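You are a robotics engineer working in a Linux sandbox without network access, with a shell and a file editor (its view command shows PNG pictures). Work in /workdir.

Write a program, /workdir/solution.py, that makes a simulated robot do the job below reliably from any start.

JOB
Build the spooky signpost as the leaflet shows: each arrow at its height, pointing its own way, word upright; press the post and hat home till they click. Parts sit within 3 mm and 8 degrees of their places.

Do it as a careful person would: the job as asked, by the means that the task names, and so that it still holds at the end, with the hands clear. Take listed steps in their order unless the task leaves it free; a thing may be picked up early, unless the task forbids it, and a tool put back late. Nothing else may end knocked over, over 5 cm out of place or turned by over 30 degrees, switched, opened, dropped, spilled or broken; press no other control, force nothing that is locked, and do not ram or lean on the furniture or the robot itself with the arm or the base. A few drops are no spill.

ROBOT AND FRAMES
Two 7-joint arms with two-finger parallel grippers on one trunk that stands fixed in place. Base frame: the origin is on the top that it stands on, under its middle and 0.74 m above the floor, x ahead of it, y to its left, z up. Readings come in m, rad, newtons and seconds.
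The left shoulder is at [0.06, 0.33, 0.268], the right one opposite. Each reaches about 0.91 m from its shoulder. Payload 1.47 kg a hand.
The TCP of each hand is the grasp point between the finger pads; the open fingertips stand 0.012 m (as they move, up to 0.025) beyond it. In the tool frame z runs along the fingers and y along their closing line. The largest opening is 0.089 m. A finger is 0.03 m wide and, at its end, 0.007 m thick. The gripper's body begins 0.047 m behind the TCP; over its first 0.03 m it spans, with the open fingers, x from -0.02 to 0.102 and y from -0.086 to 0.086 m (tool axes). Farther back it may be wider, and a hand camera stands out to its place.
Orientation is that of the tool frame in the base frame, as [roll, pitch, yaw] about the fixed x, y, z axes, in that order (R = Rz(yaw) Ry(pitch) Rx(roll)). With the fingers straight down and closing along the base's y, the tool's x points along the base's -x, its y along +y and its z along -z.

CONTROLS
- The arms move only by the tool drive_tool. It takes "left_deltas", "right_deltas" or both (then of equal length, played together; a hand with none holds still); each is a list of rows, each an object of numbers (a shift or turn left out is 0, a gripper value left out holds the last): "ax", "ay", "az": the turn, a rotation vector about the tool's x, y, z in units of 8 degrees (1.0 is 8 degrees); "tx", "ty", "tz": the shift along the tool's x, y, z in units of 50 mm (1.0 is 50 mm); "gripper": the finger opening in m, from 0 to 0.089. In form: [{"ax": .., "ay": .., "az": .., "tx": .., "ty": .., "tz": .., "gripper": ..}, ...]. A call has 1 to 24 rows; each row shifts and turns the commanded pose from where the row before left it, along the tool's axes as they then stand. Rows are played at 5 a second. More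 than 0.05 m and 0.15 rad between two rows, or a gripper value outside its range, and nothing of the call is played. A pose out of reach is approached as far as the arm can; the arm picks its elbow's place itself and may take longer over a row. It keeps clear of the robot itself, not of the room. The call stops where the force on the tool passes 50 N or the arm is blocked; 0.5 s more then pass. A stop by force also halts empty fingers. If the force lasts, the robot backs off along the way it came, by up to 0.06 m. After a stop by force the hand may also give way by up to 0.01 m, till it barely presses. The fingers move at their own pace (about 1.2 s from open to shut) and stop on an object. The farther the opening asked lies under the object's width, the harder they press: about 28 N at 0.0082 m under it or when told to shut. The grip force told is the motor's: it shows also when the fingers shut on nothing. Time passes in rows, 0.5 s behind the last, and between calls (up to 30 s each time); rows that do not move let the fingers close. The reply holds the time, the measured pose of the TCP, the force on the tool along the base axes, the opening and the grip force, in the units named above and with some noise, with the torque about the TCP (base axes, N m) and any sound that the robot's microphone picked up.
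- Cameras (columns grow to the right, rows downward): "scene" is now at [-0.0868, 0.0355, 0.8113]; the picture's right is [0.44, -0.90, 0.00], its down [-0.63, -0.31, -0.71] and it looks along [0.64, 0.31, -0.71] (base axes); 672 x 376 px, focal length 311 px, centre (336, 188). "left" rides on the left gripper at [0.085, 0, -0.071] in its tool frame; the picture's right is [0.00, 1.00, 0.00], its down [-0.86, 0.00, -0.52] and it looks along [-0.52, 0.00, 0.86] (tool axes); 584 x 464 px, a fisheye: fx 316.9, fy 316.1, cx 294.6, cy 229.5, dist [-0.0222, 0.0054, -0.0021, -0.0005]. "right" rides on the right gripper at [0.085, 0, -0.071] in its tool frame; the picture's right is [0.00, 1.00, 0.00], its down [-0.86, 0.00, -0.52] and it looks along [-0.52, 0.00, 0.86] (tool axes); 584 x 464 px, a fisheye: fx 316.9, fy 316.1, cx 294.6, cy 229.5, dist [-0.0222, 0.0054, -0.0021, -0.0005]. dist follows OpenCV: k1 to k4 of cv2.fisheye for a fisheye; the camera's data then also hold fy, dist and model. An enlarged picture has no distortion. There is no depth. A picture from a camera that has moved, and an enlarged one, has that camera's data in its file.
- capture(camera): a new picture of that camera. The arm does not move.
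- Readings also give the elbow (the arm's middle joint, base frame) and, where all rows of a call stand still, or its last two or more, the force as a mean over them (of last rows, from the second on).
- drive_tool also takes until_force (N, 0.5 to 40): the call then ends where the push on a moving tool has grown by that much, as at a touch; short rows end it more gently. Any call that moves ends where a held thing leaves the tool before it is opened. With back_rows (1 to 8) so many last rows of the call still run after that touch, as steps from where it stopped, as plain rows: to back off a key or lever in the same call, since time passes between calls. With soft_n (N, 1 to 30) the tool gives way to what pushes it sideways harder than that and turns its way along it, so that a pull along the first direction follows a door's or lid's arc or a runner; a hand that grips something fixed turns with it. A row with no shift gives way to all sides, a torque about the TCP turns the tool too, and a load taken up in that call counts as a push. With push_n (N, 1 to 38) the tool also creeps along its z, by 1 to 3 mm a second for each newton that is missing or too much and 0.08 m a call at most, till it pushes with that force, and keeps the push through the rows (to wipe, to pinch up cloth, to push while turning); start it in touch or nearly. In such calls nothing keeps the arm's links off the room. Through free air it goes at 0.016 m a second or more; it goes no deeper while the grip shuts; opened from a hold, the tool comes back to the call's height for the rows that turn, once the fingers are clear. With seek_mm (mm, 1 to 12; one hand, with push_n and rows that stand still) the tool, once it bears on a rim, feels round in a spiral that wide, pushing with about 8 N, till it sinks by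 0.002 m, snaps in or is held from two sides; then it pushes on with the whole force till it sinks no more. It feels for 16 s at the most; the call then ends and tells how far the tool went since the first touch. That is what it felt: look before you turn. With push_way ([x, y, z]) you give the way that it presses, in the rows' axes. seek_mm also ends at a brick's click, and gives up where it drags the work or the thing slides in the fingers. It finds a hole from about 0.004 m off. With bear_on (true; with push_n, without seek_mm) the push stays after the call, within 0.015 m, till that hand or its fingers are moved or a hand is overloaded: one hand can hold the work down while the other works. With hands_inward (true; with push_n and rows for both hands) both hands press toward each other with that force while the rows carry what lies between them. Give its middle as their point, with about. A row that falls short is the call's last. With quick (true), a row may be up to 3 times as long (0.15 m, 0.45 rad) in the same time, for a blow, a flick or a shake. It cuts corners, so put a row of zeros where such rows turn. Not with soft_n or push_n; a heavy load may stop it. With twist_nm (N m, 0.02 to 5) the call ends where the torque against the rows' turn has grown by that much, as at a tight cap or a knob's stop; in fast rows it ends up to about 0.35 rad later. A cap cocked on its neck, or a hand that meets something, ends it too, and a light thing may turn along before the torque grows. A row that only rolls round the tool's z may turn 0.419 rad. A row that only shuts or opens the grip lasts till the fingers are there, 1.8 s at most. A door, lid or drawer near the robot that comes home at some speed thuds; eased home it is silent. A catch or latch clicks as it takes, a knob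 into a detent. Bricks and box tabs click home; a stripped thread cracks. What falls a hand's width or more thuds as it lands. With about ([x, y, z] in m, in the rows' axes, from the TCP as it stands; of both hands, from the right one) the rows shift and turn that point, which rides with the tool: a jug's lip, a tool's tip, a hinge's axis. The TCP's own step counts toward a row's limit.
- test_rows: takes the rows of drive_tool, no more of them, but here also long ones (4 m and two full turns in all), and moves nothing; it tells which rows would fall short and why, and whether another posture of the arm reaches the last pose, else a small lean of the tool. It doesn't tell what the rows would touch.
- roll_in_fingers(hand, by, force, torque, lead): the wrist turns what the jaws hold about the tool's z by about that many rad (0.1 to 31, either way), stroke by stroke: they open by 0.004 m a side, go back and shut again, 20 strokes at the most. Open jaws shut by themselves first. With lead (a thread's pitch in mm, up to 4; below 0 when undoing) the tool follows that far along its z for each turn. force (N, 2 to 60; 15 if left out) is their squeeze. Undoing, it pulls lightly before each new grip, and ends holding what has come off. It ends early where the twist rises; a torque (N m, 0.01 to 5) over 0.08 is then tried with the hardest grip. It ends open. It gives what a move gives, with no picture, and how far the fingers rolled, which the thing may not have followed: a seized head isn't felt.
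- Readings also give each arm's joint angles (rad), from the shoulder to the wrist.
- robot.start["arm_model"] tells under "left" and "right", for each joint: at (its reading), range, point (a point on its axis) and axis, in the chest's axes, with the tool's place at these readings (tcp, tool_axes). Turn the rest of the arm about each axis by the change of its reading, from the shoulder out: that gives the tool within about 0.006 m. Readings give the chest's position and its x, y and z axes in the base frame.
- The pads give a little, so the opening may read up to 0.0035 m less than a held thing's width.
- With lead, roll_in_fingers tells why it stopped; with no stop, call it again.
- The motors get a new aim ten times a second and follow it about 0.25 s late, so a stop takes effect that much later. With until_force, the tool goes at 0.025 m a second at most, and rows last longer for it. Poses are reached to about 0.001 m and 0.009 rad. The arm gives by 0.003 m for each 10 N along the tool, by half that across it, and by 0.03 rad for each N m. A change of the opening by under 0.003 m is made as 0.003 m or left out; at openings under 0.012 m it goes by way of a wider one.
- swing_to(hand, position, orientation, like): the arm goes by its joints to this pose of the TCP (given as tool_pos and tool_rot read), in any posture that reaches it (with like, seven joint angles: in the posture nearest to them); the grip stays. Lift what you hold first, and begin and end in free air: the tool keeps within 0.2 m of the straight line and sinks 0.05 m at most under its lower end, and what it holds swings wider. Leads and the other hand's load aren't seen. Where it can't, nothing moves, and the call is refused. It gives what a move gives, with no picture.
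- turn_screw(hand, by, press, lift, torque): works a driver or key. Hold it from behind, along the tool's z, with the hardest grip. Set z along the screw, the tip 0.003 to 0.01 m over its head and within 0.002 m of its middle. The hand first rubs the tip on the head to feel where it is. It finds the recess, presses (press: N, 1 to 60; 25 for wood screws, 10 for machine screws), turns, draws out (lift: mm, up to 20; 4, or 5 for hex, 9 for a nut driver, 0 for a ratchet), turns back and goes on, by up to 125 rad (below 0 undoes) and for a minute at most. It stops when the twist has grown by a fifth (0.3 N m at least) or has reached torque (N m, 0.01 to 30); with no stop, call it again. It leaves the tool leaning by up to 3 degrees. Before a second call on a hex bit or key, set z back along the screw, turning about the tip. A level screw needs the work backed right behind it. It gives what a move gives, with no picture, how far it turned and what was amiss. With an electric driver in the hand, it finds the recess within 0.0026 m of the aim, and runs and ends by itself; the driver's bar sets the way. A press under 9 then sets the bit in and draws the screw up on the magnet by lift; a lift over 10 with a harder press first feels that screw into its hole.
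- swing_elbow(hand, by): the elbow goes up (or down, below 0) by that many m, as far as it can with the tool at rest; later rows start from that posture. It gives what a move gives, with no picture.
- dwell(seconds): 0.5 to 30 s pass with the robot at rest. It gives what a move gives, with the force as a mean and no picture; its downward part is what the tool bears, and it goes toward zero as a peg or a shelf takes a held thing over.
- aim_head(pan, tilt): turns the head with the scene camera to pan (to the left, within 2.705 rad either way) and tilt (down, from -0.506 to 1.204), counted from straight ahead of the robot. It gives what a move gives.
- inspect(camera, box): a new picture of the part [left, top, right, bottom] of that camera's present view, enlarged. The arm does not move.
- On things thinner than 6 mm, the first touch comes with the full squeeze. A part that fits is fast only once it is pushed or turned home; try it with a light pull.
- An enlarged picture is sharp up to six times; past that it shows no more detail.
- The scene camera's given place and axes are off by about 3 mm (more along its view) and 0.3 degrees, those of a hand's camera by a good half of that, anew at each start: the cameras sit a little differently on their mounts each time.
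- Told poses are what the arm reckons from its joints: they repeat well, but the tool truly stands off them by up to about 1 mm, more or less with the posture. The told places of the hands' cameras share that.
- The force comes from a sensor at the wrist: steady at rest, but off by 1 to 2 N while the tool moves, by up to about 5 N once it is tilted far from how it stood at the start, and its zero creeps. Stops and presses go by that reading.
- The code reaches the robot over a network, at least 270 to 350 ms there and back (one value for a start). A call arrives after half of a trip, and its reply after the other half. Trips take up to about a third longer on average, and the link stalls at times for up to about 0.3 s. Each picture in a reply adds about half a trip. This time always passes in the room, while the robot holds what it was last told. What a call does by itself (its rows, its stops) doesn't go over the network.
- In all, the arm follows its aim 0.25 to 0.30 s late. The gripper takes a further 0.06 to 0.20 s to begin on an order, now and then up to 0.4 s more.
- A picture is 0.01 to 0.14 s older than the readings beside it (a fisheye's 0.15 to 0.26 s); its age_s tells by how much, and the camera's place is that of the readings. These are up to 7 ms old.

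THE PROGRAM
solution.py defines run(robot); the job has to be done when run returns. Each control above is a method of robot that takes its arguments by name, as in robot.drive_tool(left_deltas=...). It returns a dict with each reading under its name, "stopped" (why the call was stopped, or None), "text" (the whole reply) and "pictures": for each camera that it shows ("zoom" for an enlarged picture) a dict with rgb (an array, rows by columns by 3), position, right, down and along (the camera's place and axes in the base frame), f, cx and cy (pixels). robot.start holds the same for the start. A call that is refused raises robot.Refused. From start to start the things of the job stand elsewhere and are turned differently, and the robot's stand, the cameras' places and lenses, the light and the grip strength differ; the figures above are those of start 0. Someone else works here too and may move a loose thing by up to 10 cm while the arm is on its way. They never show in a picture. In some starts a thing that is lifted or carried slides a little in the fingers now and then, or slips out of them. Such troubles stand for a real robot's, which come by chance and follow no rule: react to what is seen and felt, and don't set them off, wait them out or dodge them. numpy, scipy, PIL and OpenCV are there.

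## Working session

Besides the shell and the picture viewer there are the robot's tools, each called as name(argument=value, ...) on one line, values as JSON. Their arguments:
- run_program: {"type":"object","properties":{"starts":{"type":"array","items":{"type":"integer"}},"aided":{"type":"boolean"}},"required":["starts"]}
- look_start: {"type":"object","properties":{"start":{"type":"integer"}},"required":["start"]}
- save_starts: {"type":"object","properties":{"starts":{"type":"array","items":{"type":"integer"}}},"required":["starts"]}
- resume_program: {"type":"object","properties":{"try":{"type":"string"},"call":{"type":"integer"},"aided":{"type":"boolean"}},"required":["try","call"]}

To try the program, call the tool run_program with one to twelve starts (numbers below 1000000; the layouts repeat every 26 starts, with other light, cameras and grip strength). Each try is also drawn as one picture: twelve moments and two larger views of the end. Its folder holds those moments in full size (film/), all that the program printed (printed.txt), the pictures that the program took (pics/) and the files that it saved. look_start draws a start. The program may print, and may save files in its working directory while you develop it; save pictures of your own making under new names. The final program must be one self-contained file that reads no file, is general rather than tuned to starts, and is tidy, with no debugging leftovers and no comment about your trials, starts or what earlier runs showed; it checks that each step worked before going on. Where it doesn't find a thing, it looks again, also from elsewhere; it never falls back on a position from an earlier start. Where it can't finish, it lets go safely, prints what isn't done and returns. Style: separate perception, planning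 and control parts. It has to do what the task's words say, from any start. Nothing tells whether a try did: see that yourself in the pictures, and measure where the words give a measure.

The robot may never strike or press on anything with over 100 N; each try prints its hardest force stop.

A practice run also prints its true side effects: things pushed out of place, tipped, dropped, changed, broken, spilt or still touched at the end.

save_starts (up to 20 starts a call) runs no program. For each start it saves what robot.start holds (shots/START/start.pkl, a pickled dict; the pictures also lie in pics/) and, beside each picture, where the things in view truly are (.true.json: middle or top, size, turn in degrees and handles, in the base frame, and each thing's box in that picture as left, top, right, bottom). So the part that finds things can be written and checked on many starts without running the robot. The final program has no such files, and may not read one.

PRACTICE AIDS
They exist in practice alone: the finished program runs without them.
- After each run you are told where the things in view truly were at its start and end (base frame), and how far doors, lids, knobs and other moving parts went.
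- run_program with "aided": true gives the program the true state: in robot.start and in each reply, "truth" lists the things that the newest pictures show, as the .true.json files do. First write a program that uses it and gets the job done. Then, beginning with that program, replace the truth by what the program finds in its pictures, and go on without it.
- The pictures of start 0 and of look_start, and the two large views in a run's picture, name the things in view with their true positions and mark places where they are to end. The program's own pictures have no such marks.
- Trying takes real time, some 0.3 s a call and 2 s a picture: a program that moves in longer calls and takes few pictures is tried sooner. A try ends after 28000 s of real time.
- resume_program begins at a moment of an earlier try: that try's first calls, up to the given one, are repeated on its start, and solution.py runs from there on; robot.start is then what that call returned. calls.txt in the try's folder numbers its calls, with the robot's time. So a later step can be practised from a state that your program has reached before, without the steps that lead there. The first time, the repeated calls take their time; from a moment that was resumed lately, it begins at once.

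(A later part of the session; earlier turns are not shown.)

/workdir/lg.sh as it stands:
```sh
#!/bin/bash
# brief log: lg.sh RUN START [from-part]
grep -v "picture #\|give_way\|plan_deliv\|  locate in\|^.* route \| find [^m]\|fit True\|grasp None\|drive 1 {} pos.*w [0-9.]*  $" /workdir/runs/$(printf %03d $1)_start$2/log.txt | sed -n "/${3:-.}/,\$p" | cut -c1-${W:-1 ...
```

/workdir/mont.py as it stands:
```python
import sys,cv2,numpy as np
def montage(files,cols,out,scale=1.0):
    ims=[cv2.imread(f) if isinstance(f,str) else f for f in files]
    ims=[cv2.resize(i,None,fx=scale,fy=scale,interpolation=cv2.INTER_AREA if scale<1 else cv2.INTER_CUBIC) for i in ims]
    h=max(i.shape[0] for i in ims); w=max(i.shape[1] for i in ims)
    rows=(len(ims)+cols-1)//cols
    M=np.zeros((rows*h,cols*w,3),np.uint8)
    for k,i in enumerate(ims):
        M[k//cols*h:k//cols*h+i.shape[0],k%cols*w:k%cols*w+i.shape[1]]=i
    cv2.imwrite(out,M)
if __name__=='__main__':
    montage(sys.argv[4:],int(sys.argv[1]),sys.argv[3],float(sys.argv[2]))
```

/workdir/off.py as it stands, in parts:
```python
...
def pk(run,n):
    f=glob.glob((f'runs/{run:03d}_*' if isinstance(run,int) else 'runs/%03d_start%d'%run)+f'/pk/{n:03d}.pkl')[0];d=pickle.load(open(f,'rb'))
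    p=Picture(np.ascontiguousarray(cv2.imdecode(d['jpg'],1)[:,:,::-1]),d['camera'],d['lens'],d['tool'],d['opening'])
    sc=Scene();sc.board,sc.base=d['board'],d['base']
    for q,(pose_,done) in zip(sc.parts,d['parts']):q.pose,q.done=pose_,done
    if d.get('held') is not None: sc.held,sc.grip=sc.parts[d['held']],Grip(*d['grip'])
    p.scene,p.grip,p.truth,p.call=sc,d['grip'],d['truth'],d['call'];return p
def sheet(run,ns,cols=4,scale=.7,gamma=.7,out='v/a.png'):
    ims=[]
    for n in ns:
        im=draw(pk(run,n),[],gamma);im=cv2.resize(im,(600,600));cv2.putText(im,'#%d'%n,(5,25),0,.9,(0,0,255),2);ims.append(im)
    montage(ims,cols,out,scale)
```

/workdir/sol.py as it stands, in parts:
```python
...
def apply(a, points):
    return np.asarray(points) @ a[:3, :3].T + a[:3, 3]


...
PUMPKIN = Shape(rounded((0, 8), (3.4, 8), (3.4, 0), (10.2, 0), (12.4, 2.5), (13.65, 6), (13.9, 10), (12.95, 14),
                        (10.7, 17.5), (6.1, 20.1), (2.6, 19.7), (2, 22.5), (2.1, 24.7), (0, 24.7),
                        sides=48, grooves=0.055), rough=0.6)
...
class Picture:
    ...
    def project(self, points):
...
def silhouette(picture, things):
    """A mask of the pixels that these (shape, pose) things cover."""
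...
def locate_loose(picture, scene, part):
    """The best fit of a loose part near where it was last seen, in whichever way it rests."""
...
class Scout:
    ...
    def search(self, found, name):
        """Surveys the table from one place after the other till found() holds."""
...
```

```bash
cd /workdir && ls runs/024_start88 | head -20; for s in 86 87 88 89 90 91; do tail -1 runs/024_start$s/log.txt; grep -c " q \[" runs/024_start$s/log.txt; done; W=170 ./lg.sh 24 88 "===== pumpkin" | head -120
```

```text
calls.txt
film
film.png
log.txt
pics
pk
printed.txt
solution.py
 914.5 c544 end; cpu 63, wall gap 0.065, swings 28
0
 950.7 c583 end; cpu 72, wall gap 0.066, swings 26
0
2271.2 c1392 end; cpu 186, wall gap 0.059, swings 52
0
1008.5 c626 end; cpu 77, wall gap 0.033, swings 17
0
 958.9 c618 end; cpu 60, wall gap 0.014, swings 25
2
1006.8 c603 end; cpu 72, wall gap 0.031, swings 31
0
 226.6 c147 ===== pumpkin
 236.0 c152 locate_loose 0.99 [639.  583.4   6.1] ypr[51.7 -0.1  0.1] ERR[-2.   0.4 -0.6] tilt 0.1/0.0 (0.3s)
 236.0 c152 choose_pick w27 open 43 tilt 0 cost 0.6 inpart [10.  0. 28.] ypr[180.   0. 180.] (0.8s)
 240.2 c154 look_again [639.3 583.3   6.4] ypr[52.7  0.   0.1] ERR[-1.7  0.3 -0.2] tilt 0.1/0.0 (0.4s)
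 240.2 c154 choose_pick w27 open 43 tilt 0 cost 0.6 inpart [10.  0. 28.] ypr[180.   0. 180.] (0.6s)
 255.6 c162   drive 7 {} pos [638.2 592.4  89.7] F [ 0.5  0.1 -0.5] w 15.4 STOP the held thing left the tool; the commanded pose i 
 255.6 c162 fit raised Slipped('it slipped out of the fingers')
 267.7 c170 look_at_seat None (1.5s)
 267.7 c170 check False (1.5s)
 272.8 c179 note_board [-2.6  1.5 -6. ] ypr[ 0. -0.  0.] (0.0s)
 284.4 c181 locate_loose 0.88 [682.6 589.7  26.4] ypr[  18.7   39.8 -178.4] ERR[-1.   0.5 -0.1] tilt 140.2/140.0 (0.8s)
 284.4 c181 choose_pick w27 open 43 tilt 10 cost 0.4 inpart [-16.3   0.    3.2] ypr[ 0. 50.  0.] (2.2s)
 290.5 c183 look_again [682.5 589.9  26.3] ypr[  18.7   39.9 -179. ] ERR[-1.1  0.5 -0.2] tilt 140.1/140.0 (0.3s)
 290.5 c183 choose_pick w27 open 43 tilt 10 cost 0.4 inpart [-16.3   0.    3.2] ypr[ 0. 50.  0.] (2.3s)
 310.2 c194 locate_held 0.92 change [ 1.3 -0.3 -1.7] ypr[ 1.4  0.5 -2.1] ERR[-1.2  0.  -0.4] tilt 140.0/140.0 (0.3s)
 325.4 c200 locate_held 0.85 change [-0. -0.  0.] ypr[ 0.  -0.1 -0.2] ERR[-0.6  0.9 -0.5] tilt 84.9/85.0 (0.3s)
 346.2 c214 lower True at [ 1.1  0.1 -0.3] slide 0 (0.1s)
 347.7 c215 fit False (2.3s)
 356.8 c220 locate_loose 0.70 [505.  283.4  18.6] ypr[  6.7  64.3 -50.8] ERR[-0.1  0.7  5. ] tilt 74.1/140.0 (0.7s)
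 356.8 c220 choose_pick w27 open 63 tilt 32 cost 1.5 inpart [-10.5   0.   30.8] ypr[180.  40. 180.] (4.9s)
 371.0 c223 look_again [504.4 284.4  18.5] ypr[  3.7  64.2 -49.6] ERR[-0.   1.2  4.9] tilt 73.6/140.0 (0.3s)
 371.0 c223 choose_pick w27 open 63 tilt 31 cost 1.5 inpart [-10.5   0.   30.8] ypr[180.  40. 180.] (5.2s)
 391.0 c232 locate_held 0.68 change [ 5.6 -0.1 -0. ] ypr[ -0.  -32.6  -0.1] ERR[-1.   0.1  4. ] tilt 38.6/140.0 (0.5s)
 405.6 c239 locate_held 0.71 change [-3.8  0.4  1.3] ypr[ 0.5 13.6  2. ] ERR[2.2 1.5 5.1] tilt 13.5/102.0 (0.5s)
 412.6 c243 locate_held 0.69 change [ 4.5  0.  -0.2] ypr[  0.6 -17.4   0.3] ERR[2.1 0.7 3.3] tilt 17.5/89.0 (0.5s)
 412.6 c244 look_at_mouth True post ERR[-2.   0.4 -0.6] tilt 0.0/0.0 (0.1s)
 420.9 c248 locate_held 0.66 change [ 0. -0.  0.] ypr[ 0.   0.1 -0.1] ERR[1.5 0.7 4.2] tilt 0.4/106.0 (0.4s)
 442.1 c262   drive 2 {'until_force': 3.1} pos [499.8 281.1  44.5] F [0.2 0.  0.2] w 26.9 STOP the force on the tool changed by as much as was as 
 446.2 c265 lower True at [0.5 0.5 4.3] slide 0 (0.1s)
 447.7 c266 fit False (4.8s)
 451.4 c269 locate_loose 0.85 [490.2 279.9  12.2] ypr[-124.6  -31.3  -16.9] ERR[2.7 1.9 5.3] tilt 35.1/140.0 (0.8s)
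 451.4 c269 choose_pick w27 open 43 tilt 26 cost 0.7 inpart [ 9.6  0.  28.7] ypr[180. -10. 180.] (0.3s)
 455.2 c271 look_again [490.  279.9  14.4] ypr[-120.2  -38.4  -24. ] ERR[3.8 2.5 6.2] tilt 44.2/140.0 (0.3s)
 455.2 c271 choose_pick w27 open 43 tilt 36 cost 0.9 inpart [13.5  0.  28. ] ypr[180. -10. 180.] (0.9s)
 477.5 c284 locate_held 0.77 change [-1.   0.3 -0.9] ypr[-0.5 -6.   0.8] ERR[4.2 2.6 5.2] tilt 49.4/139.0 (0.5s)
 488.6 c289 locate_held 0.73 change [-0.2 -0.  -0. ] ypr[-0.  0. -0.] ERR[-1.8  2.4  8.2] tilt 15.1/178.0 (0.3s)
 509.4 c303   drive 3 {'until_force': 2.7} pos [510.5 271.1  45.1] F [0.1 0.4 0.3] w 25.9 STOP the force on the tool changed by as much as was as 
 512.5 c305   drive 3 {'until_force': 7.0} pos [509.7 270.8  44.9] F [0.7 0.1 0. ] w 25.9 STOP the force on the tool changed by as much as was as 
 513.9 c306 lower True at [-0.4  0.1  5.9] slide 0 (0.1s)
 515.4 c307 fit False (2.2s)
 522.3 c312 locate_loose 0.80 [502.5 277.5  13.6] ypr[-19.3  -5.5 -15.7] ERR[-0.5  1.   6.4] tilt 16.6/180.0 (0.8s)
 522.3 c312 choose_pick w27 open 43 tilt 9 cost 0.7 inpart [-9.6  0.  28.7] ypr[180.  10. 180.] (0.7s)
 530.8 c315 look_again [502.4 277.6  13.7] ypr[-15.9  -5.6 -16.1] ERR[-0.8  1.2  6.5] tilt 17.1/180.0 (0.3s)
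 530.8 c315 choose_pick w27 open 43 tilt 9 cost 0.7 inpart [-9.6  0.  28.7] ypr[180.  10. 180.] (0.5s)
 547.4 c325 locate_held 0.71 change [ 2.6 -0.1  2.1] ypr[  0.4 -31.4  -1.5] ERR[-0.6 -0.4  6.2] tilt 17.1/173.0 (0.4s)
 553.4 c328 locate_held 0.69 change [ 0.4  0.1 -2.2] ypr[-0.1  3.4  1.3] ERR[0.2 0.7 5. ] tilt 11.7/179.0 (0.5s)
 562.2 c333 locate_held 0.66 change [0. 0. 0.] ypr[-0.  0. -0.] ERR[0.4 2.4 4.1] tilt 0.1/168.0 (0.5s)
 562.2 c334 look_at_mouth True post ERR[-1.   1.1 -0.6] tilt 0.0/0.0 (0.1s)
 572.3 c340   drive 4 {'until_force': 7.0} pos [608.5 420.6  70.4] F [ 0.2  0.2 -0.5] w 26.2 STOP the force on the tool changed by as much as was as 
 576.6 c343   drive 4 {'until_force': 7.0} pos [608.4 420.2  70.5] F [-0.6  0.2 -0.3] w 26.2 STOP the force on the tool changed by as much as was as 
 581.0 c346   drive 4 {'until_force': 7.0} pos [609.5 420.2  71. ] F [0.1 0.2 0.1] w 26.2 STOP the force on the tool changed by as much as was as 
 585.5 c349   drive 4 {'until_force': 7.0} pos [609.7 420.2  71. ] F [0.  0.1 0.2] w 26.2 STOP the force on the tool changed by as much as was as 
 591.3 c353   drive 6 {'until_force': 4} pos [609.9 420.2  70.8] F [ 0.4 -0.2 -0.1] w 26.2 STOP the force on the tool changed by as much as was as 
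 594.5 c355   drive 6 {'until_force': 4} pos [608.9 419.9  70.5] F [ 0.  -0.1 -0.1] w 26.2 STOP the force on the tool changed by as much as was as 
 597.8 c357   drive 6 {'until_force': 4} pos [611.1 420.4  71. ] F [ 0.  -0.1  0. ] w 26.2 STOP the force on the tool changed by as much as was as 
 601.1 c359   drive 6 {'until_force': 4} pos [608.3 420.5  70.3] F [-0.2 -0.7  0. ] w 26.2 STOP the force on the tool changed by as much as was as 
 604.4 c361   drive 6 {'until_force': 4} pos [611.3 419.3  70.9] F [ 0.4 -0.1  0. ] w 26.2 STOP the force on the tool changed by as much as was as 
 607.6 c363   drive 6 {'until_force': 4} pos [608.8 421.6  70.9] F [ 0.  -0.3 -0.1] w 26.2 STOP the force on the tool changed by as much as was as 
 610.9 c365 peck True at [-0.1 -2.2  8.1] (0.1s)
 612.7 c366   drive 4 {'until_force': 7.0} pos [608.6 418.1  67.1] F [-0.3 -0.2 -0.2] w 26.2 STOP the force on the tool changed by as much as was as 
 617.2 c369   drive 4 {'until_force': 7.0} pos [608.7 418.1  67. ] F [-0.2 -0.1  0. ] w 26.2 STOP the force on the tool changed by as much as was as 
 621.6 c372   drive 4 {'until_force': 7.0} pos [609.2 417.8  67. ] F [ 0.  -0.1  0.1] w 26.2 STOP the force on the tool changed by as much as was as 
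 625.8 c375   drive 4 {'until_force': 7.0} pos [609.6 417.7  67.1] F [-0.2  0.1  0.4] w 26.2 STOP the force on the tool changed by as much as was as 
 629.4 c379 locate_held 0.67 change [ 0.1 -0.   0. ] ypr[-0.   0.  -0.1] ERR[0.5 2.5 3.7] tilt 0.5/166.0 (0.5s)
 632.0 c380 lower False at [ 1.  -1.1 20.2] slide 0 (0.7s)
 634.7 c383 locate_held 0.63 change [-0.  0.  0.] ypr[-0.   0.  -0.1] ERR[0.5 2.6 3.9] tilt 0.2/167.0 (0.5s)
 634.7 c384 look_at_mouth True post ERR[-0.3  1.2 -0.6] tilt 0.0/0.0 (0.1s)
 648.6 c393   drive 4 {'until_force': 2.5} pos [608.4 419.4  67.1] F [-0.7 -0.5 -0.3] w 26.2 STOP the force on the tool changed by as much as was as 
 652.8 c396   drive 4 {'until_force': 6.6} pos [608.5 419.9  67. ] F [-0.3 -0.3 -0.5] w 26.2 STOP the force on the tool changed by as much as was as 
 656.0 c398   drive 4 {'until_force': 5.7} pos [608.6 419.8  67. ] F [-0.4 -0.3  0. ] w 26.2 STOP the force on the tool changed by as much as was as 
 661.6 c402   drive 6 {'until_force': 4} pos [608.2 420.4  66.8] F [-0.1  0.1  0. ] w 26.2 STOP the force on the tool changed by as much as was as 
 664.9 c404   drive 6 {'until_force': 4} pos [609.3 419.7  67. ] F [-0.1  0.   0.3] w 26.2 STOP the force on the tool changed by as much as was as 
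 668.0 c406   drive 6 {'until_force': 4} pos [608.8 419.7  66.9] F [-0.4 -0.1  0.3] w 26.2 STOP the force on the tool changed by as much as was as 
 671.3 c408   drive 6 {'until_force': 4} pos [608.4 419.8  66.8] F [0.1 0.  0.2] w 26.2 STOP the force on the tool changed by as much as was as 
 674.5 c410   drive 6 {'until_force': 4} pos [609.7 419.1  66.9] F [-0.2 -0.2  0. ] w 26.2 STOP the force on the tool changed by as much as was as 
 677.7 c412   drive 6 {'until_force': 4} pos [608.4 420.9  66.9] F [-0.5  0.1  0.1] w 26.2 STOP the force on the tool changed by as much as was as 
 681.1 c414   drive 6 {'until_force': 4} pos [608.3 419.   66.8] F [-0.5 -0.1  0.3] w 26.2 STOP the force on the tool changed by as much as was as 
 683.8 c416   drive 6 {'until_force': 4} pos [609.6 420.7  69.6] F [ 0.   0.2 -0.5] w 26.2 STOP the force on the tool changed by as much as was as 
 687.1 c418   drive 6 {'until_force': 4} pos [607.7 419.8  67.1] F [0.1 0.  0. ] w 26.2 STOP the force on the tool changed by as much as was as 
 690.3 c420   drive 6 {'until_force': 4} pos [609.3 418.5  67. ] F [-0.2 -0.1  0.3] w 26.2 STOP the force on the tool changed by as much as was as 
 693.5 c422   drive 6 {'until_force': 4} pos [608.7 420.9  66.9] F [-0.6 -0.7 -0.1] w 26.2 STOP the force on the tool changed by as much as was as 
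 696.7 c424   drive 6 {'until_force': 4} pos [607.9 419.1  67. ] F [ 0.  -0.2  0.3] w 26.2 STOP the force on the tool changed by as much as was as 
 699.8 c426   drive 6 {'until_force': 4} pos [610.1 418.3  66.9] F [-0.1 -0.8  0.7] w 26.2 STOP the force on the tool changed by as much as was as 
 703.2 c428   drive 6 {'until_force': 4} pos [608.5 422.7  66.6] F [ 0.1 -0.2  0.3] w 26.2 STOP the force on the tool changed by as much as was as 
 703.2 c428 peck False at [-0.9  2.2  7.4] (0.1s)
 704.2 c430 locate_held 0.66 change [ 0.1 -0.1  0. ] ypr[-0.  0. -0.] ERR[0.3 2.5 3.4] tilt 0.7/165.0 (0.4s)
 706.8 c431 lower False at [-1.6  2.8 21.1] slide 0 (0.6s)
 709.5 c434 locate_held 0.65 change [ 0. -0.  0.] ypr[-0. -0.  0.] ERR[0.1 2.  3.7] tilt 0.3/166.0 (0.4s)
 709.5 c435 look_at_mouth True post ERR[-0.8  0.4 -0.6] tilt 0.0/0.0 (0.1s)
 719.3 c441   drive 4 {'until_force': 7.0} pos [609.4 420.9  69.7] F [-0.4 -0.2 -0.3] w 26.2 STOP the force on the tool changed by as much as was as 
 722.6 c443   drive 4 {'until_force': 6.6} pos [609.4 420.9  69.6] F [-0.2 -0.2 -0.3] w 26.2 STOP the force on the tool changed by as much as was as 
 727.3 c446   drive 6 {'until_force': 4} pos [609.6 420.6  69.9] F [0. 0. 0.] w 26.2 STOP the force on the tool changed by as much as was as 
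 730.6 c448 peck True at [-0.7 -0.7  7.6] (0.0s)
 732.6 c449   drive 4 {'until_force': 7.0} pos [609.1 420.3  66.7] F [-0.3  0.3  0.3] w 26.2 STOP the force on the tool changed by as much as was as 
 735.7 c451   drive 4 {'until_force': 6.5} pos [609.1 420.2  66.7] F [-0.2  0.3  0.3] w 26.2 STOP the force on the tool changed by as much as was as 
 738.2 c454 locate_held 0.63 change [ 0.1 -0.   0. ] ypr[ 0. -0. -0.] ERR[0.3 1.9 3.8] tilt 0.2/166.0 (0.5s)
 740.8 c455 lower False at [-0.   0.3 20.8] slide 0 (0.6s)
 743.5 c458 locate_held 0.66 change [-0.  -0.   0.1] ypr[ 0. -0. -0.] ERR[0.4 2.2 3.5] tilt 0.2/166.0 (0.5s)
 743.5 c459 look_at_mouth True post ERR[-0.4  0.5 -0.6] tilt 0.0/0.0 (0.1s)
 751.0 c463   drive 4 {'until_force': 7.0} pos [610.3 420.8  69.9] F [-0.5 -0.1 -0.1] w 26.2 STOP the force on the tool changed by as much as was as 
 754.3 c465   drive 4 {'until_force': 7.0} pos [610.3 420.8  69.9] F [-0.2 -0.1 -0.1] w 26.2 STOP the force on the tool changed by as much as was as 
 758.9 c468   drive 6 {'until_force': 4} pos [609.8 421.5  69.9] F [-0.3 -0.5 -0.1] w 26.2 STOP the force on the tool changed by as much as was as 
 762.0 c470   drive 6 {'until_force': 4} pos [610.5 419.9  69.3] F [-0.1 -0.1 -0.4] w 26.2 STOP the force on the tool changed by as much as was as 
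 765.2 c472   drive 6 {'until_force': 4} pos [611.4 421.5  70.6] F [ 0.  -0.1  0.2] w 26.2 STOP the force on the tool changed by as much as was as 
 768.5 c474 peck True at [-0.6 -0.5  7.8] (0.0s)
 770.3 c475   drive 4 {'until_force': 7.0} pos [609.4 420.7  66.8] F [-0.4 -0.3  0.2] w 26.2 STOP the force on the tool changed by as much as was as 
 773.4 c477   drive 4 {'until_force': 6.9} pos [609.5 420.5  66.8] F [-0.2 -0.3  0.2] w 26.2 STOP the force on the tool changed by as much as was as 
 775.9 c480 locate_held 0.65 change [0.1 0.  0. ] ypr[ 0. -0. -0.] ERR[0.4 2.4 3.8] tilt 0.2/165.0 (0.4s)
 778.5 c481 lower False at [-1.1  0.5 21.1] slide 0 (0.6s)
 781.1 c484 locate_held 0.62 change [-0.1  0.   0.1] ypr[ 0. -0. -0.] ERR[0.9 1.8 4.4] tilt 0.5/166.0 (0.5s)
 781.1 c485 look_at_mouth True post ERR[-0.2  0.5 -0.6] tilt 0.0/0.0 (0.1s)
 789.7 c490   drive 4 {'until_force': 7.0} pos [610.6 421.1  69.7] F [-0.6 -0.2 -0.2] w 26.2 STOP the force on the tool changed by as much as was as 
 792.9 c492   drive 4 {'until_force': 7.0} pos [610.5 421.   69.9] F [-0.9 -0.3 -0.2] w 26.2 STOP the force on the tool changed by as much as was as 
 798.1 c495   drive 6 {'until_force': 4} pos [609.1 421.4  66.7] F [ 0.  -0.5 -0.2] w 26.2 STOP the force on the tool changed by as much as was as 
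 798.1 c495 peck True at [-1.2  0.3  7.7] (0.0s)
 799.6 c496   drive 4 {'until_force': 7.0} pos [609.1 421.4  66.7] F [-0.3 -0.6  0.1] w 26.2 STOP the force on the tool changed by as much as was as 
 803.8 c499   drive 4 {'until_force': 5.5} pos [609.2 421.4  66.7] F [ 0.1 -0.3  0.3] w 26.2 STOP the force on the tool changed by as much as was as 
 806.9 c501   drive 4 {'until_force': 6.7} pos [609.2 421.4  66.7] F [ 0.  -0.3  0.3] w 26.2 STOP the force on the tool changed by as much as was as 
 809.4 c504 locate_held 0.64 change [0.1 0.  0. ] ypr[ 0. -0. -0.] ERR[0.4 2.2 3.8] tilt 0.1/165.0 (0.5s)
 812.0 c505 lower False at [-0.6  1.1 21.1] slide 0 (0.6s)
```

```bash
cd /workdir && grep -B1 "locate_loose\|locate_held" runs/024_start88/log.txt | grep -v "^--" | sed -n '7,400p' | paste - - | sed 's/(0.[0-9]s)//g; s/ypr[^E]*ERR/ERR/' | awk '{$1="";$2="";print}' | cut -c1-130 | head -44; W=170 ./lg.sh 24 88 "812.0 c505" | grep -v "drive [0-9] {'until" | head -70
```

```text
  picture #26 173.1 c105 locate_held 0.94 change [-1.8 0.2 0.1] ERR[-1.5 0.5 -0.6] tilt 0.5/0.0
  picture #27 178.1 c109 locate_held 0.94 change [-0.1 -0. 0. ] ERR[-1.9 1.1 -0.2] tilt 0.2/0.0
  picture #29 201.9 c127 locate_held 0.92 change [-2.4 -0.1 0.3] ERR[-1.4 0.3 0. ] tilt 0.9/1.0
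  picture #32 236.0 c152 locate_loose 0.99 [639. 583.4 6.1] ERR[-2. 0.4 -0.6] tilt 0.1/0.0
  picture #45 284.4 c181 locate_loose 0.88 [682.6 589.7 26.4] ERR[-1. 0.5 -0.1] tilt 140.2/140.0
  picture #47 310.2 c194 locate_held 0.92 change [ 1.3 -0.3 -1.7] ERR[-1.2 0. -0.4] tilt 140.0/140.0
  picture #48 325.4 c200 locate_held 0.85 change [-0. -0. 0.] ERR[-0.6 0.9 -0.5] tilt 84.9/85.0
  picture #49 356.8 c220 locate_loose 0.70 [505. 283.4 18.6] ERR[-0.1 0.7 5. ] tilt 74.1/140.0
  picture #51 391.0 c232 locate_held 0.68 change [ 5.6 -0.1 -0. ] ERR[-1. 0.1 4. ] tilt 38.6/140.0
  picture #52 405.6 c239 locate_held 0.71 change [-3.8 0.4 1.3] ERR[2.2 1.5 5.1] tilt 13.5/102.0
  picture #53 412.6 c243 locate_held 0.69 change [ 4.5 0. -0.2] ERR[2.1 0.7 3.3] tilt 17.5/89.0
  picture #55 420.9 c248 locate_held 0.66 change [ 0. -0. 0.] ERR[1.5 0.7 4.2] tilt 0.4/106.0
  picture #56 451.4 c269 locate_loose 0.85 [490.2 279.9 12.2] ERR[2.7 1.9 5.3] tilt 35.1/140.0
  picture #58 477.5 c284 locate_held 0.77 change [-1. 0.3 -0.9] ERR[4.2 2.6 5.2] tilt 49.4/139.0
  picture #59 488.6 c289 locate_held 0.73 change [-0.2 -0. -0. ] ERR[-1.8 2.4 8.2] tilt 15.1/178.0
  picture #60 522.3 c312 locate_loose 0.80 [502.5 277.5 13.6] ERR[-0.5 1. 6.4] tilt 16.6/180.0
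  picture #62 547.4 c325 locate_held 0.71 change [ 2.6 -0.1 2.1] ERR[-0.6 -0.4 6.2] tilt 17.1/173.0
  picture #63 553.4 c328 locate_held 0.69 change [ 0.4 0.1 -2.2] ERR[0.2 0.7 5. ] tilt 11.7/179.0
  picture #64 562.2 c333 locate_held 0.66 change [0. 0. 0.] ERR[0.4 2.4 4.1] tilt 0.1/168.0
  picture #66 629.4 c379 locate_held 0.67 change [ 0.1 -0. 0. ] ERR[0.5 2.5 3.7] tilt 0.5/166.0
  picture #67 634.7 c383 locate_held 0.63 change [-0. 0. 0.] ERR[0.5 2.6 3.9] tilt 0.2/167.0
  picture #69 704.2 c430 locate_held 0.66 change [ 0.1 -0.1 0. ] ERR[0.3 2.5 3.4] tilt 0.7/165.0
  picture #70 709.5 c434 locate_held 0.65 change [ 0. -0. 0.] ERR[0.1 2. 3.7] tilt 0.3/166.0
  picture #72 738.2 c454 locate_held 0.63 change [ 0.1 -0. 0. ] ERR[0.3 1.9 3.8] tilt 0.2/166.0
  picture #73 743.5 c458 locate_held 0.66 change [-0. -0. 0.1] ERR[0.4 2.2 3.5] tilt 0.2/166.0
  picture #75 775.9 c480 locate_held 0.65 change [0.1 0. 0. ] ERR[0.4 2.4 3.8] tilt 0.2/165.0
  picture #76 781.1 c484 locate_held 0.62 change [-0.1 0. 0.1] ERR[0.9 1.8 4.4] tilt 0.5/166.0
  picture #78 809.4 c504 locate_held 0.64 change [0.1 0. 0. ] ERR[0.4 2.2 3.8] tilt 0.1/165.0
  picture #79 814.7 c508 locate_held 0.60 change [-0.1 0. 0.1] ERR[0.2 1.7 4.2] tilt 0.1/165.0
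  picture #81 845.0 c529 locate_held 0.66 change [-0. -0. 0.] ERR[0.9 2.5 3.8] tilt 0.3/165.0
  picture #82 855.8 c534 locate_held 0.62 change [-1.3 0.2 1.5] ERR[-0.1 2.3 5.6] tilt 3.4/165.0
  picture #83 861.2 c538 locate_held 0.59 change [-0. 0. 0.] ERR[-0.7 1.6 5.7] tilt 0.2/168.0
  picture #84 890.6 c558 locate_loose 0.96 [510.3 294.4 26.7] ERR[-1.3 -0.3 0.4] tilt 139.1/140.0 (3.5s)
  picture #86 925.0 c573 locate_held 0.88 change [ 0.1 -0.4 -1.2] ERR[-1.4 0.1 -0.1] tilt 143.2/140.0
  picture #87 931.3 c576 locate_held 0.84 change [ 0. -0. -0.] ERR[-1. 1. 0.5] tilt 85.3/83.0
  picture #88 962.4 c598 locate_loose 0.90 [503.4 284.2 24.3] ERR[-1.4 0.3 -0.2] tilt 121.7/121.0
  picture #90 988.4 c611 locate_held 0.89 change [ 0.4 -0.2 -1.6] ERR[-2. -0.1 -0.7] tilt 121.0/122.0
  picture #91 994.3 c614 locate_held 0.87 change [-0.3 -0. -0.3] ERR[-1.5 0.4 0.2] tilt 56.5/55.0
  picture #92 1038.0 c642 locate_loose 0.88 [476.3 286.6 12.8] ERR[3.5 2. 5.6] tilt 37.5/140.0 (1.7s)
  picture #94 1059.8 c655 locate_held 0.77 change [-0.7 0.2 0.9] ERR[2.8 2.5 5.4] tilt 48.3/140.0
  picture #95 1069.2 c659 locate_held 0.75 change [-0.1 -0. 0.1] ERR[-2.2 1.2 7. ] tilt 15.0/173.0
  picture #96 1103.6 c683 locate_loose 0.97 [478. 298.5 18.7] ERR[-0.5 1.3 0.8] tilt 80.5/85.0 (2.1s)
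  picture #98 1136.7 c696 locate_held 0.80 change [-1. 0.6 -0.1] ERR[-3.5 0.6 -0.6] tilt 84.4/85.0
  picture #99 1146.5 c701 locate_held 0.88 change [ 0.3 -0.9 1.6] ERR[-1.8 0.9 -0.5] tilt 30.0/30.0
 812.0 c505 lower False at [-0.6  1.1 21.1] slide 0 (0.6s)
 814.7 c508 locate_held 0.60 change [-0.1  0.   0.1] ypr[ 0.  0. -0.] ERR[0.2 1.7 4.2] tilt 0.1/165.0 (0.5s)
 814.7 c509 look_at_mouth True post ERR[-0.1  0.7 -0.6] tilt 0.0/0.0 (0.1s)
 833.5 c520 peck True at [-0.1 -1.2  8.3] (0.0s)
 845.0 c529 locate_held 0.66 change [-0. -0.  0.] ypr[ 0. -0. -0.] ERR[0.9 2.5 3.8] tilt 0.3/165.0 (0.4s)
 847.6 c530 lower False at [-0.4  0.3 21.1] slide 0 (0.6s)
 855.8 c534 locate_held 0.62 change [-1.3  0.2  1.5] ypr[-0.2  3.2  0.2] ERR[-0.1  2.3  5.6] tilt 3.4/165.0 (0.5s)
 861.2 c538 locate_held 0.59 change [-0.  0.  0.] ypr[-0. -0.  0.] ERR[-0.7  1.6  5.7] tilt 0.2/168.0 (0.5s)
 885.2 c554 lower True at [-0.1  0.5  6.5] slide 0 (0.1s)
 886.5 c555 fit False (14.1s)
 890.6 c558 locate_loose 0.96 [510.3 294.4  26.7] ypr[  6.4  29.5 150.3] ERR[-1.3 -0.3  0.4] tilt 139.1/140.0 (3.5s)
 890.6 c558 choose_pick w27 open 43 tilt 39 cost 0.9 inpart [-20.8   0.    5.3] ypr[ 0. 80.  0.] (2.5s)
 906.6 c563 look_again [510.5 294.   26.9] ypr[  5.8  29.4 150.6] ERR[-1.1 -0.5  0.5] tilt 139.4/140.0 (0.3s)
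 906.6 c563 choose_pick w27 open 43 tilt 40 cost 0.9 inpart [-20.8   0.    5.3] ypr[ 0. 80.  0.] (2.6s)
 925.0 c573 locate_held 0.88 change [ 0.1 -0.4 -1.2] ypr[ 2.4  4.  -2.2] ERR[-1.4  0.1 -0.1] tilt 143.2/140.0 (0.3s)
 931.3 c576 locate_held 0.84 change [ 0. -0. -0.] ypr[ 0.1 -0.  -0.2] ERR[-1.   1.   0.5] tilt 85.3/83.0 (0.3s)
 955.9 c593 lower True at [0.3 0.7 0.8] slide 0 (0.1s)
 957.4 c594 fit False (1.8s)
 962.4 c598 locate_loose 0.90 [503.4 284.2  24.3] ypr[ 21.3  58.3 179.8] ERR[-1.4  0.3 -0.2] tilt 121.7/121.0 (0.9s)
 962.4 c598 choose_pick w27 open 50 tilt 33 cost 1.0 inpart [-22.3   0.    9. ] ypr[ 0. 90.  0.] (2.7s)
 968.8 c600 look_again [503.  284.   23.8] ypr[ 21.9  59.1 179.7] ERR[-1.8  0.  -0.5] tilt 120.9/121.0 (0.4s)
 968.8 c600 choose_pick w27 open 50 tilt 32 cost 1.0 inpart [-22.3   0.    9. ] ypr[ 0. 90.  0.] (2.7s)
 988.4 c611 locate_held 0.89 change [ 0.4 -0.2 -1.6] ypr[ 1.3  0.4 -0.8] ERR[-2.  -0.1 -0.7] tilt 121.0/122.0 (0.3s)
 994.3 c614 locate_held 0.87 change [-0.3 -0.  -0.3] ypr[ 1.6  1.6 -0.5] ERR[-1.5  0.4  0.2] tilt 56.5/55.0 (0.3s)
1026.6 c637 lower True at [-0.1 -0.   1.8] slide 0 (0.1s)
1027.8 c638 fit False (1.8s)
1038.0 c642 locate_loose 0.88 [476.3 286.6  12.8] ypr[13.5 37.4 -2.9] ERR[3.5 2.  5.6] tilt 37.5/140.0 (1.7s)
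1038.0 c642 choose_pick w27 open 43 tilt 28 cost 0.7 inpart [ 9.6  0.  28.7] ypr[180. -10. 180.] (0.6s)
1042.5 c644 look_again [476.2 286.4  12.9] ypr[14.  37.9 -4.1] ERR[3.4 2.1 5.6] tilt 38.1/140.0 (0.4s)
1042.5 c644 choose_pick w27 open 43 tilt 28 cost 0.7 inpart [ 9.6  0.  28.7] ypr[180. -10. 180.] (0.4s)
1059.8 c655 locate_held 0.77 change [-0.7  0.2  0.9] ypr[ -0.6 -10.    1. ] ERR[2.8 2.5 5.4] tilt 48.3/140.0 (0.6s)
1069.2 c659 locate_held 0.75 change [-0.1 -0.   0.1] ypr[-0. -0.  0.] ERR[-2.2  1.2  7. ] tilt 15.0/173.0 (0.4s)
1096.7 c678 lower True at [-0.1 -0.7  5.2] slide 0 (0.1s)
1098.2 c679 fit False (2.3s)
1103.6 c683 locate_loose 0.97 [478.  298.5  18.7] ypr[ 6.6 78.1 36.6] ERR[-0.5  1.3  0.8] tilt 80.5/85.0 (2.1s)
1103.6 c683 choose_pick w27 open 43 tilt 41 cost 0.9 inpart [14.3  0.  26.1] ypr[180. -40. 180.] (4.8s)
1117.4 c686 look_again [477.9 298.5  18.6] ypr[37.  75.1 70.9] ERR[-0.9  0.5 -0.3] tilt 85.2/85.0 (0.4s)
1117.4 c686 choose_pick w27 open 50 tilt 34 cost 1.1 inpart [17.1  0.  23.3] ypr[180. -50. 180.] (3.9s)
1136.7 c696 locate_held 0.80 change [-1.   0.6 -0.1] ypr[ 1.6  0.1 -2.6] ERR[-3.5  0.6 -0.6] tilt 84.4/85.0 (0.5s)
1146.5 c701 locate_held 0.88 change [ 0.3 -0.9  1.6] ypr[ 1.4 -0.  -1.8] ERR[-1.8  0.9 -0.5] tilt 30.0/30.0 (0.4s)
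1174.0 c720 lower True at [-0.4 -0.5  0.9] slide 0 (0.1s)
1175.2 c721 fit False (2.0s)
1181.7 c726 locate_loose 0.98 [507.4 289.1   6.7] ypr[71.9 -0.3  0.1] ERR[-1.6 -0.   0.1] tilt 0.3/0.0 (0.9s)
1181.7 c726 choose_pick w27 open 43 tilt 10 cost 0.5 inpart [-2.6  0.  28.7] ypr[180. -10. 180.] (0.6s)
1194.0 c731 look_again [507.5 289.3   6.5] ypr[71.7  0.   0.2] ERR[-1.4  0.3 -0.2] tilt 0.2/0.0 (0.3s)
1194.0 c731 choose_pick w27 open 43 tilt 10 cost 0.5 inpart [-2.6  0.  28.7] ypr[180. -10. 180.] (0.3s)
1214.2 c744 locate_held 0.97 change [0.2 0.1 0.1] ypr[ 0.  -0.  -0.1] ERR[-0.9 -0.  -0.3] tilt 0.2/0.0 (0.3s)
1234.6 c753 locate_held 0.96 change [-0.1 -0.   0.1] ypr[-0. -0. -0.] ERR[-0.9  1.1 -0.1] tilt 0.2/0.0 (0.3s)
1234.6 c754 look_at_mouth True post ERR[-0.6  0.9 -0.6] tilt 0.0/0.0 (0.1s)
1270.5 c777 peck True at [-0.8 -0.7  1.2] (0.0s)
1286.3 c791 locate_held 0.97 change [-1.3 -0.   1.3] ypr[-0.1  4.3 -0. ] ERR[-1.9  0.6  1. ] tilt 3.5/4.0 (0.3s)
1286.3 c791 lower True at [-0.3  1.1  1.9] slide 0 (0.4s)
1298.3 c798 look_at_seat [-0.1  1.3  0.3] ypr[ 0.5 -0.5  0.3]ERR[-1.   0.1 -0.4] tilt 0.5/0.0 (0.6s)
1298.3 c798 check True (0.6s)
1298.3 c798 ===== green arrow
1303.2 c801 locate_loose 0.94 [395.6 268.3   6.3] ypr[-43.6   0.2   0.5] ERR[-0.9  0.8  0.1] tilt 0.6/0.0 (0.1s)
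1303.2 c801 word_lead 0.22 (0.0s)
1303.2 c801 choose_pick w24 open 40 tilt 10 cost 0.8 inpart [ 3.3  0.  28.8] ypr[  0.  10. 180.] (2.8s)
1309.9 c803 look_again [395.6 268.2   6.3] ypr[-43.7   0.    0.5] ERR[-0.9  0.7  0.3] tilt 0.5/0.0 (0.3s)
1309.9 c803 choose_pick w24 open 40 tilt 10 cost 0.8 inpart [ 3.3  0.  28.8] ypr[  0.  10. 180.] (0.1s)
1329.1 c816 locate_held 0.82 change [ 3.5 -0.1 -0. ] ypr[-0.2 -1.6 -0.7] ERR[-1.1 -0.2  1.4] tilt 0.9/0.0 (0.7s)
1332.8 c817   drive 13 {} pos [451.9 335.   89.7] F [ 0.1 -0.8  0.2] w 14.4 STOP the held thing left the tool; the commanded pose i 
1332.8 c817 fit raised Slipped('it slipped out of the fingers')
1344.6 c825 look_at_seat None (1.6s)
1344.6 c825 check False (1.6s)
1348.3 c833 note_board [-3.5  1.5 -6. ] ypr[-0.3  0.  -0. ] (0.0s)
1358.3 c835 locate_loose 0.97 [472.3 322.3  19.7] ypr[-65.2   8.7  89.8] ERR[-1.7  0.7 -0.3] tilt 89.8/90.0 (0.1s)
1358.3 c835 word_lead -0.26 (0.0s)
1358.3 c835 choose_pick w20 open 36 tilt 49 cost 2.7 inpart [ 35.3 -20.3  10. ] ypr[-140.   -0.   90.] (1.7s)
1369.4 c839 look_again [454.6 313.5  20.2] ypr[-65.2   7.3 -89.7] ERR[-1.2  0.2  1. ] tilt 89.7/90.0 (0.3s)
```

```bash
cd /workdir && python - <<'E'
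from off import *
sheet((24,88),[32,45,49,56,60,84,88,92,96,47,55,64],4,.62,1.0)
E
```

```text
(no output)
```

View /workdir/v/a.png

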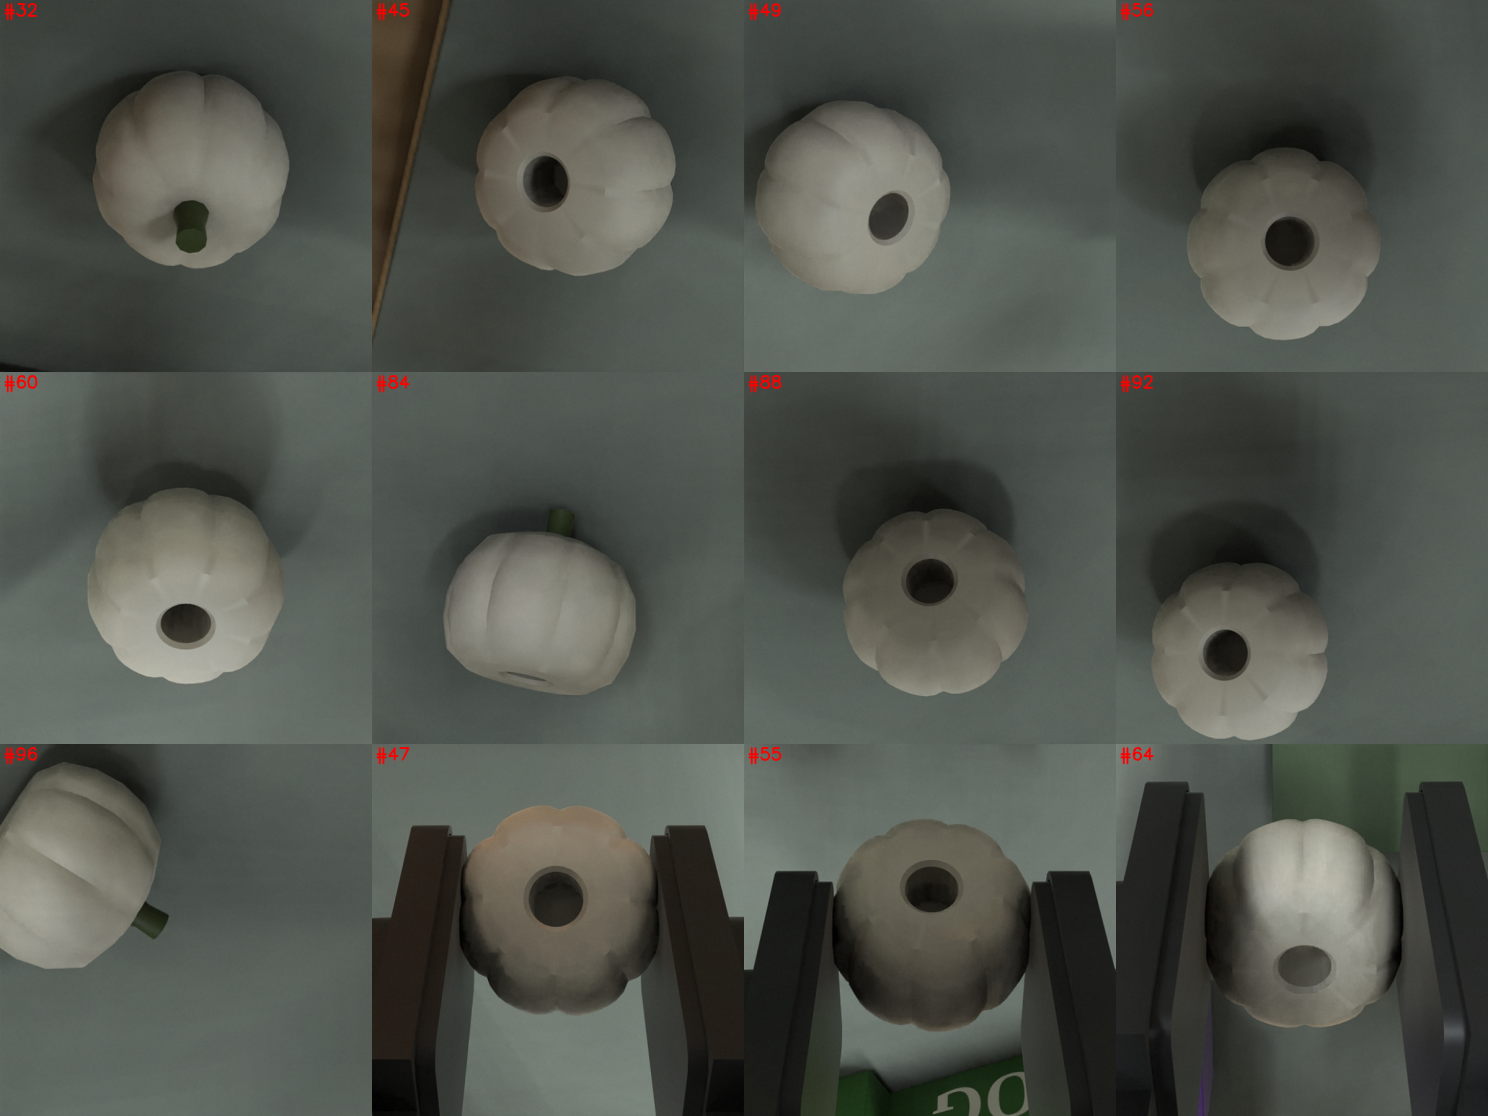

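```bash
cd /workdir && W=150 ./lg.sh 24 88 "1358.3 c835 locate_loose" | grep -v "drive [0-9] {'until" | head -34; grep " q \[" runs/024_start90/log.txt; cat > /tmp/t.py <<'E'
from off import *
import re
def col(p,pt):
    px=p.project(pt);return np.log(cv2.getRectSubPix(p.rgb,(9,9),tuple(map(float,px))).reshape(-1,3).mean(0)+4)
for d in sorted(glob.glob('runs/02[04]_start*')):
    r,s=int(d[5:8]),int(d.split('start')[1]);L=open(d+'/log.txt').read().split('\n')
    i=[k for k,l in enumerate(L) if '===== pumpkin' in l][0];o=''
    ns=[int(re.search(r'#(\d+)',l).group(1)) for l in L[i:] if 'picture #' in l][:1]+([56,92] if s==88 else [])
    for n in ns:
        p=pk((r,s),n);sc=p.scene;f=locate_loose(p,sc,sc.pumpkin)
        m=silhouette(p,[(PUMPKIN,f.pose)]);body=np.log(np.median(p.rgb[m],0)+4);c=col(p,apply(f.pose,Z*.0235))-body
        o+=' #%d %.2f r-g %.2f b-g %.2f g %.2f'%(n,f.score,c[0]-c[1],c[2]-c[1],c[1])
    print(r,s,o)
E
PYTHONPATH=. python /tmp/t.py
```

```text
1358.3 c835 locate_loose 0.97 [472.3 322.3  19.7] ypr[-65.2   8.7  89.8] ERR[-1.7  0.7 -0.3] tilt 89.8/90.0 (0.1s)
1358.3 c835 word_lead -0.26 (0.0s)
1358.3 c835 choose_pick w20 open 36 tilt 49 cost 2.7 inpart [ 35.3 -20.3  10. ] ypr[-140.   -0.   90.] (1.7s)
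1369.4 c839 look_again [454.6 313.5  20.2] ypr[-65.2   7.3 -89.7] ERR[-1.2  0.2  1. ] tilt 89.7/90.0 (0.3s)
1369.4 c839 choose_pick w20 open 36 tilt 47 cost 2.4 inpart [ 36.9 -19.   10. ] ypr[-140.   -0.   90.] (1.6s)
1390.0 c852 locate_held 0.96 change [-0.1 -0.5  0.1] ypr[0.8 0.3 0. ] ERR[-1.3  0.7  0.5] tilt 89.9/90.0 (0.2s)
1402.4 c858 locate_held 0.98 change [0.  1.4 0. ] ypr[-1.   0.   0.1] ERR[-1.1  0.6 -0.3] tilt 90.2/90.0 (0.2s)
1422.0 c871 lower True at [ 0.4 -0.6  0.6] slide 0 (0.0s)
1423.5 c872 fit False (0.9s)
1430.9 c876 locate_loose 0.91 [472.  268.2  17.8] ypr[ 106.6  -89.8 -106.7] ERR[-2.1  0.4 -0.3] tilt 90.0/90.0 (0.1s)
1430.9 c876 word_lead 0.23 (0.0s)
1430.9 c876 choose_pick w5 open 41 tilt 48 cost 1.2 inpart [67.5  0.  17.9] ypr[180. -50. 180.] (1.1s)
1439.4 c879 look_again [472.1 268.1  18.3] ypr[ 33.5 -89.9 -33.1] ERR[-1.8  0.1  0.2] tilt 89.9/90.0 (0.3s)
1439.4 c879 choose_pick w5 open 34 tilt 44 cost 1.2 inpart [67.5  0.  17.9] ypr[180. -50. 180.] (1.1s)
1454.9 c888 locate_held 0.91 change [0.1 0.  2. ] ypr[-0.1  2.9 -0.1] ERR[-0.8  0.6  0.2] tilt 88.7/90.0 (0.3s)
1469.6 c894 locate_held 0.89 change [ 0.4 -0.  -5.5] ypr[ 0.1 -5.5 -0. ] ERR[-0.8  0.2 -0.2] tilt 5.8/7.0 (0.8s)
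1469.6 c895 look_at_mouth True post ERR[-1.5 -0.1  0. ] tilt 0.2/0.0 (0.1s)
1481.2 c900 locate_held 0.90 change [-0.  0.  0.] ypr[-0. -0. -0.] ERR[-1.  -0.2 -0.2] tilt 90.1/91.0 (0.3s)
1503.3 c915 lower True at [-0.  -0.5  0. ] slide 0 (0.1s)
1504.6 c916 fit False (2.7s)
1510.3 c919 locate_loose 0.95 [450.3 265.5  17.8] ypr[ 89.9 -89.9 109.5] ERR[-1.3 -0.1 -0.3] tilt 90.0/90.0 (0.1s)
1510.3 c919 word_lead 0.21 (0.0s)
1510.3 c919 choose_pick w5 open 21 tilt 50 cost 0.9 inpart [53.9  0.  19.5] ypr[180. -40. 180.] (0.2s)
1514.8 c921 look_again [450.4 265.4  18. ] ypr[ 52.2 -89.9 147.3] ERR[-1.1 -0.2 -0.1] tilt 90.1/90.0 (0.3s)
1514.8 c921 choose_pick w5 open 21 tilt 50 cost 0.9 inpart [53.9  0.  19.5] ypr[180. -40. 180.] (0.2s)
1534.2 c934 locate_held 0.35 change [ 12.1   9.  -18.7] ypr[  0.1 -21.   -0.6] ERR[ 0.4 -8.8 30.9] tilt 110.7/90.0 (0.7s)
1546.0 c939 locate_held 0.38 change [  1.2  -9.  -10.1] ypr[ 0.2 -1.7  0.5] ERR[ 7.6 -1.7 26.1] tilt 91.8/91.0 (0.7s)
1579.6 c963 lower True at [ 2.  -2.1 -0.3] slide 0 (0.1s)
1581.2 c964 fit False (2.0s)
1588.8 c968 locate_loose 0.95 [472.8 281.9  17.8] ypr[139. -90. -79.] ERR[-1.2  0.3 -0.3] tilt 90.0/90.0 (0.1s)
1588.8 c968 word_lead 0.21 (0.0s)
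1588.8 c968 choose_pick w5 open 21 tilt 50 cost 0.9 inpart [53.9  0.  19.5] ypr[180. -40. 180.] (0.2s)
1595.0 c971 look_again [473.  281.7  18. ] ypr[ 162.   -89.9 -101.9] ERR[-1.   0.1 -0. ] tilt 90.0/90.0 (0.3s)
1595.0 c971 choose_pick w5 open 21 tilt 50 cost 0.9 inpart [53.9  0.  19.5] ypr[180. -40. 180.] (0.2s)
 791.4 c510    drive_tool q [-0.15, -0.79, -0.26, 2.72, 0.09, 0.83, 2.47] wall 0.014 aside 62  off [-0.3 -1.8 -0.1]
 793.7 c513    drive_tool q [-0.15, -0.79, -0.26, 2.72, 0.09, 0.83, 2.47] wall 0.014 aside 61  off [-0.2 -1.6 -0.1]Traceback (most recent call last):
  File "/tmp/t.py", line 1, in <module>
    from off import *
  File "/workdir/off.py", line 1, in <module>
    from sol import *
  File "/workdir/sol.py", line 20, in <module>
    import cv2
ModuleNotFoundError: No module named 'cv2'
```

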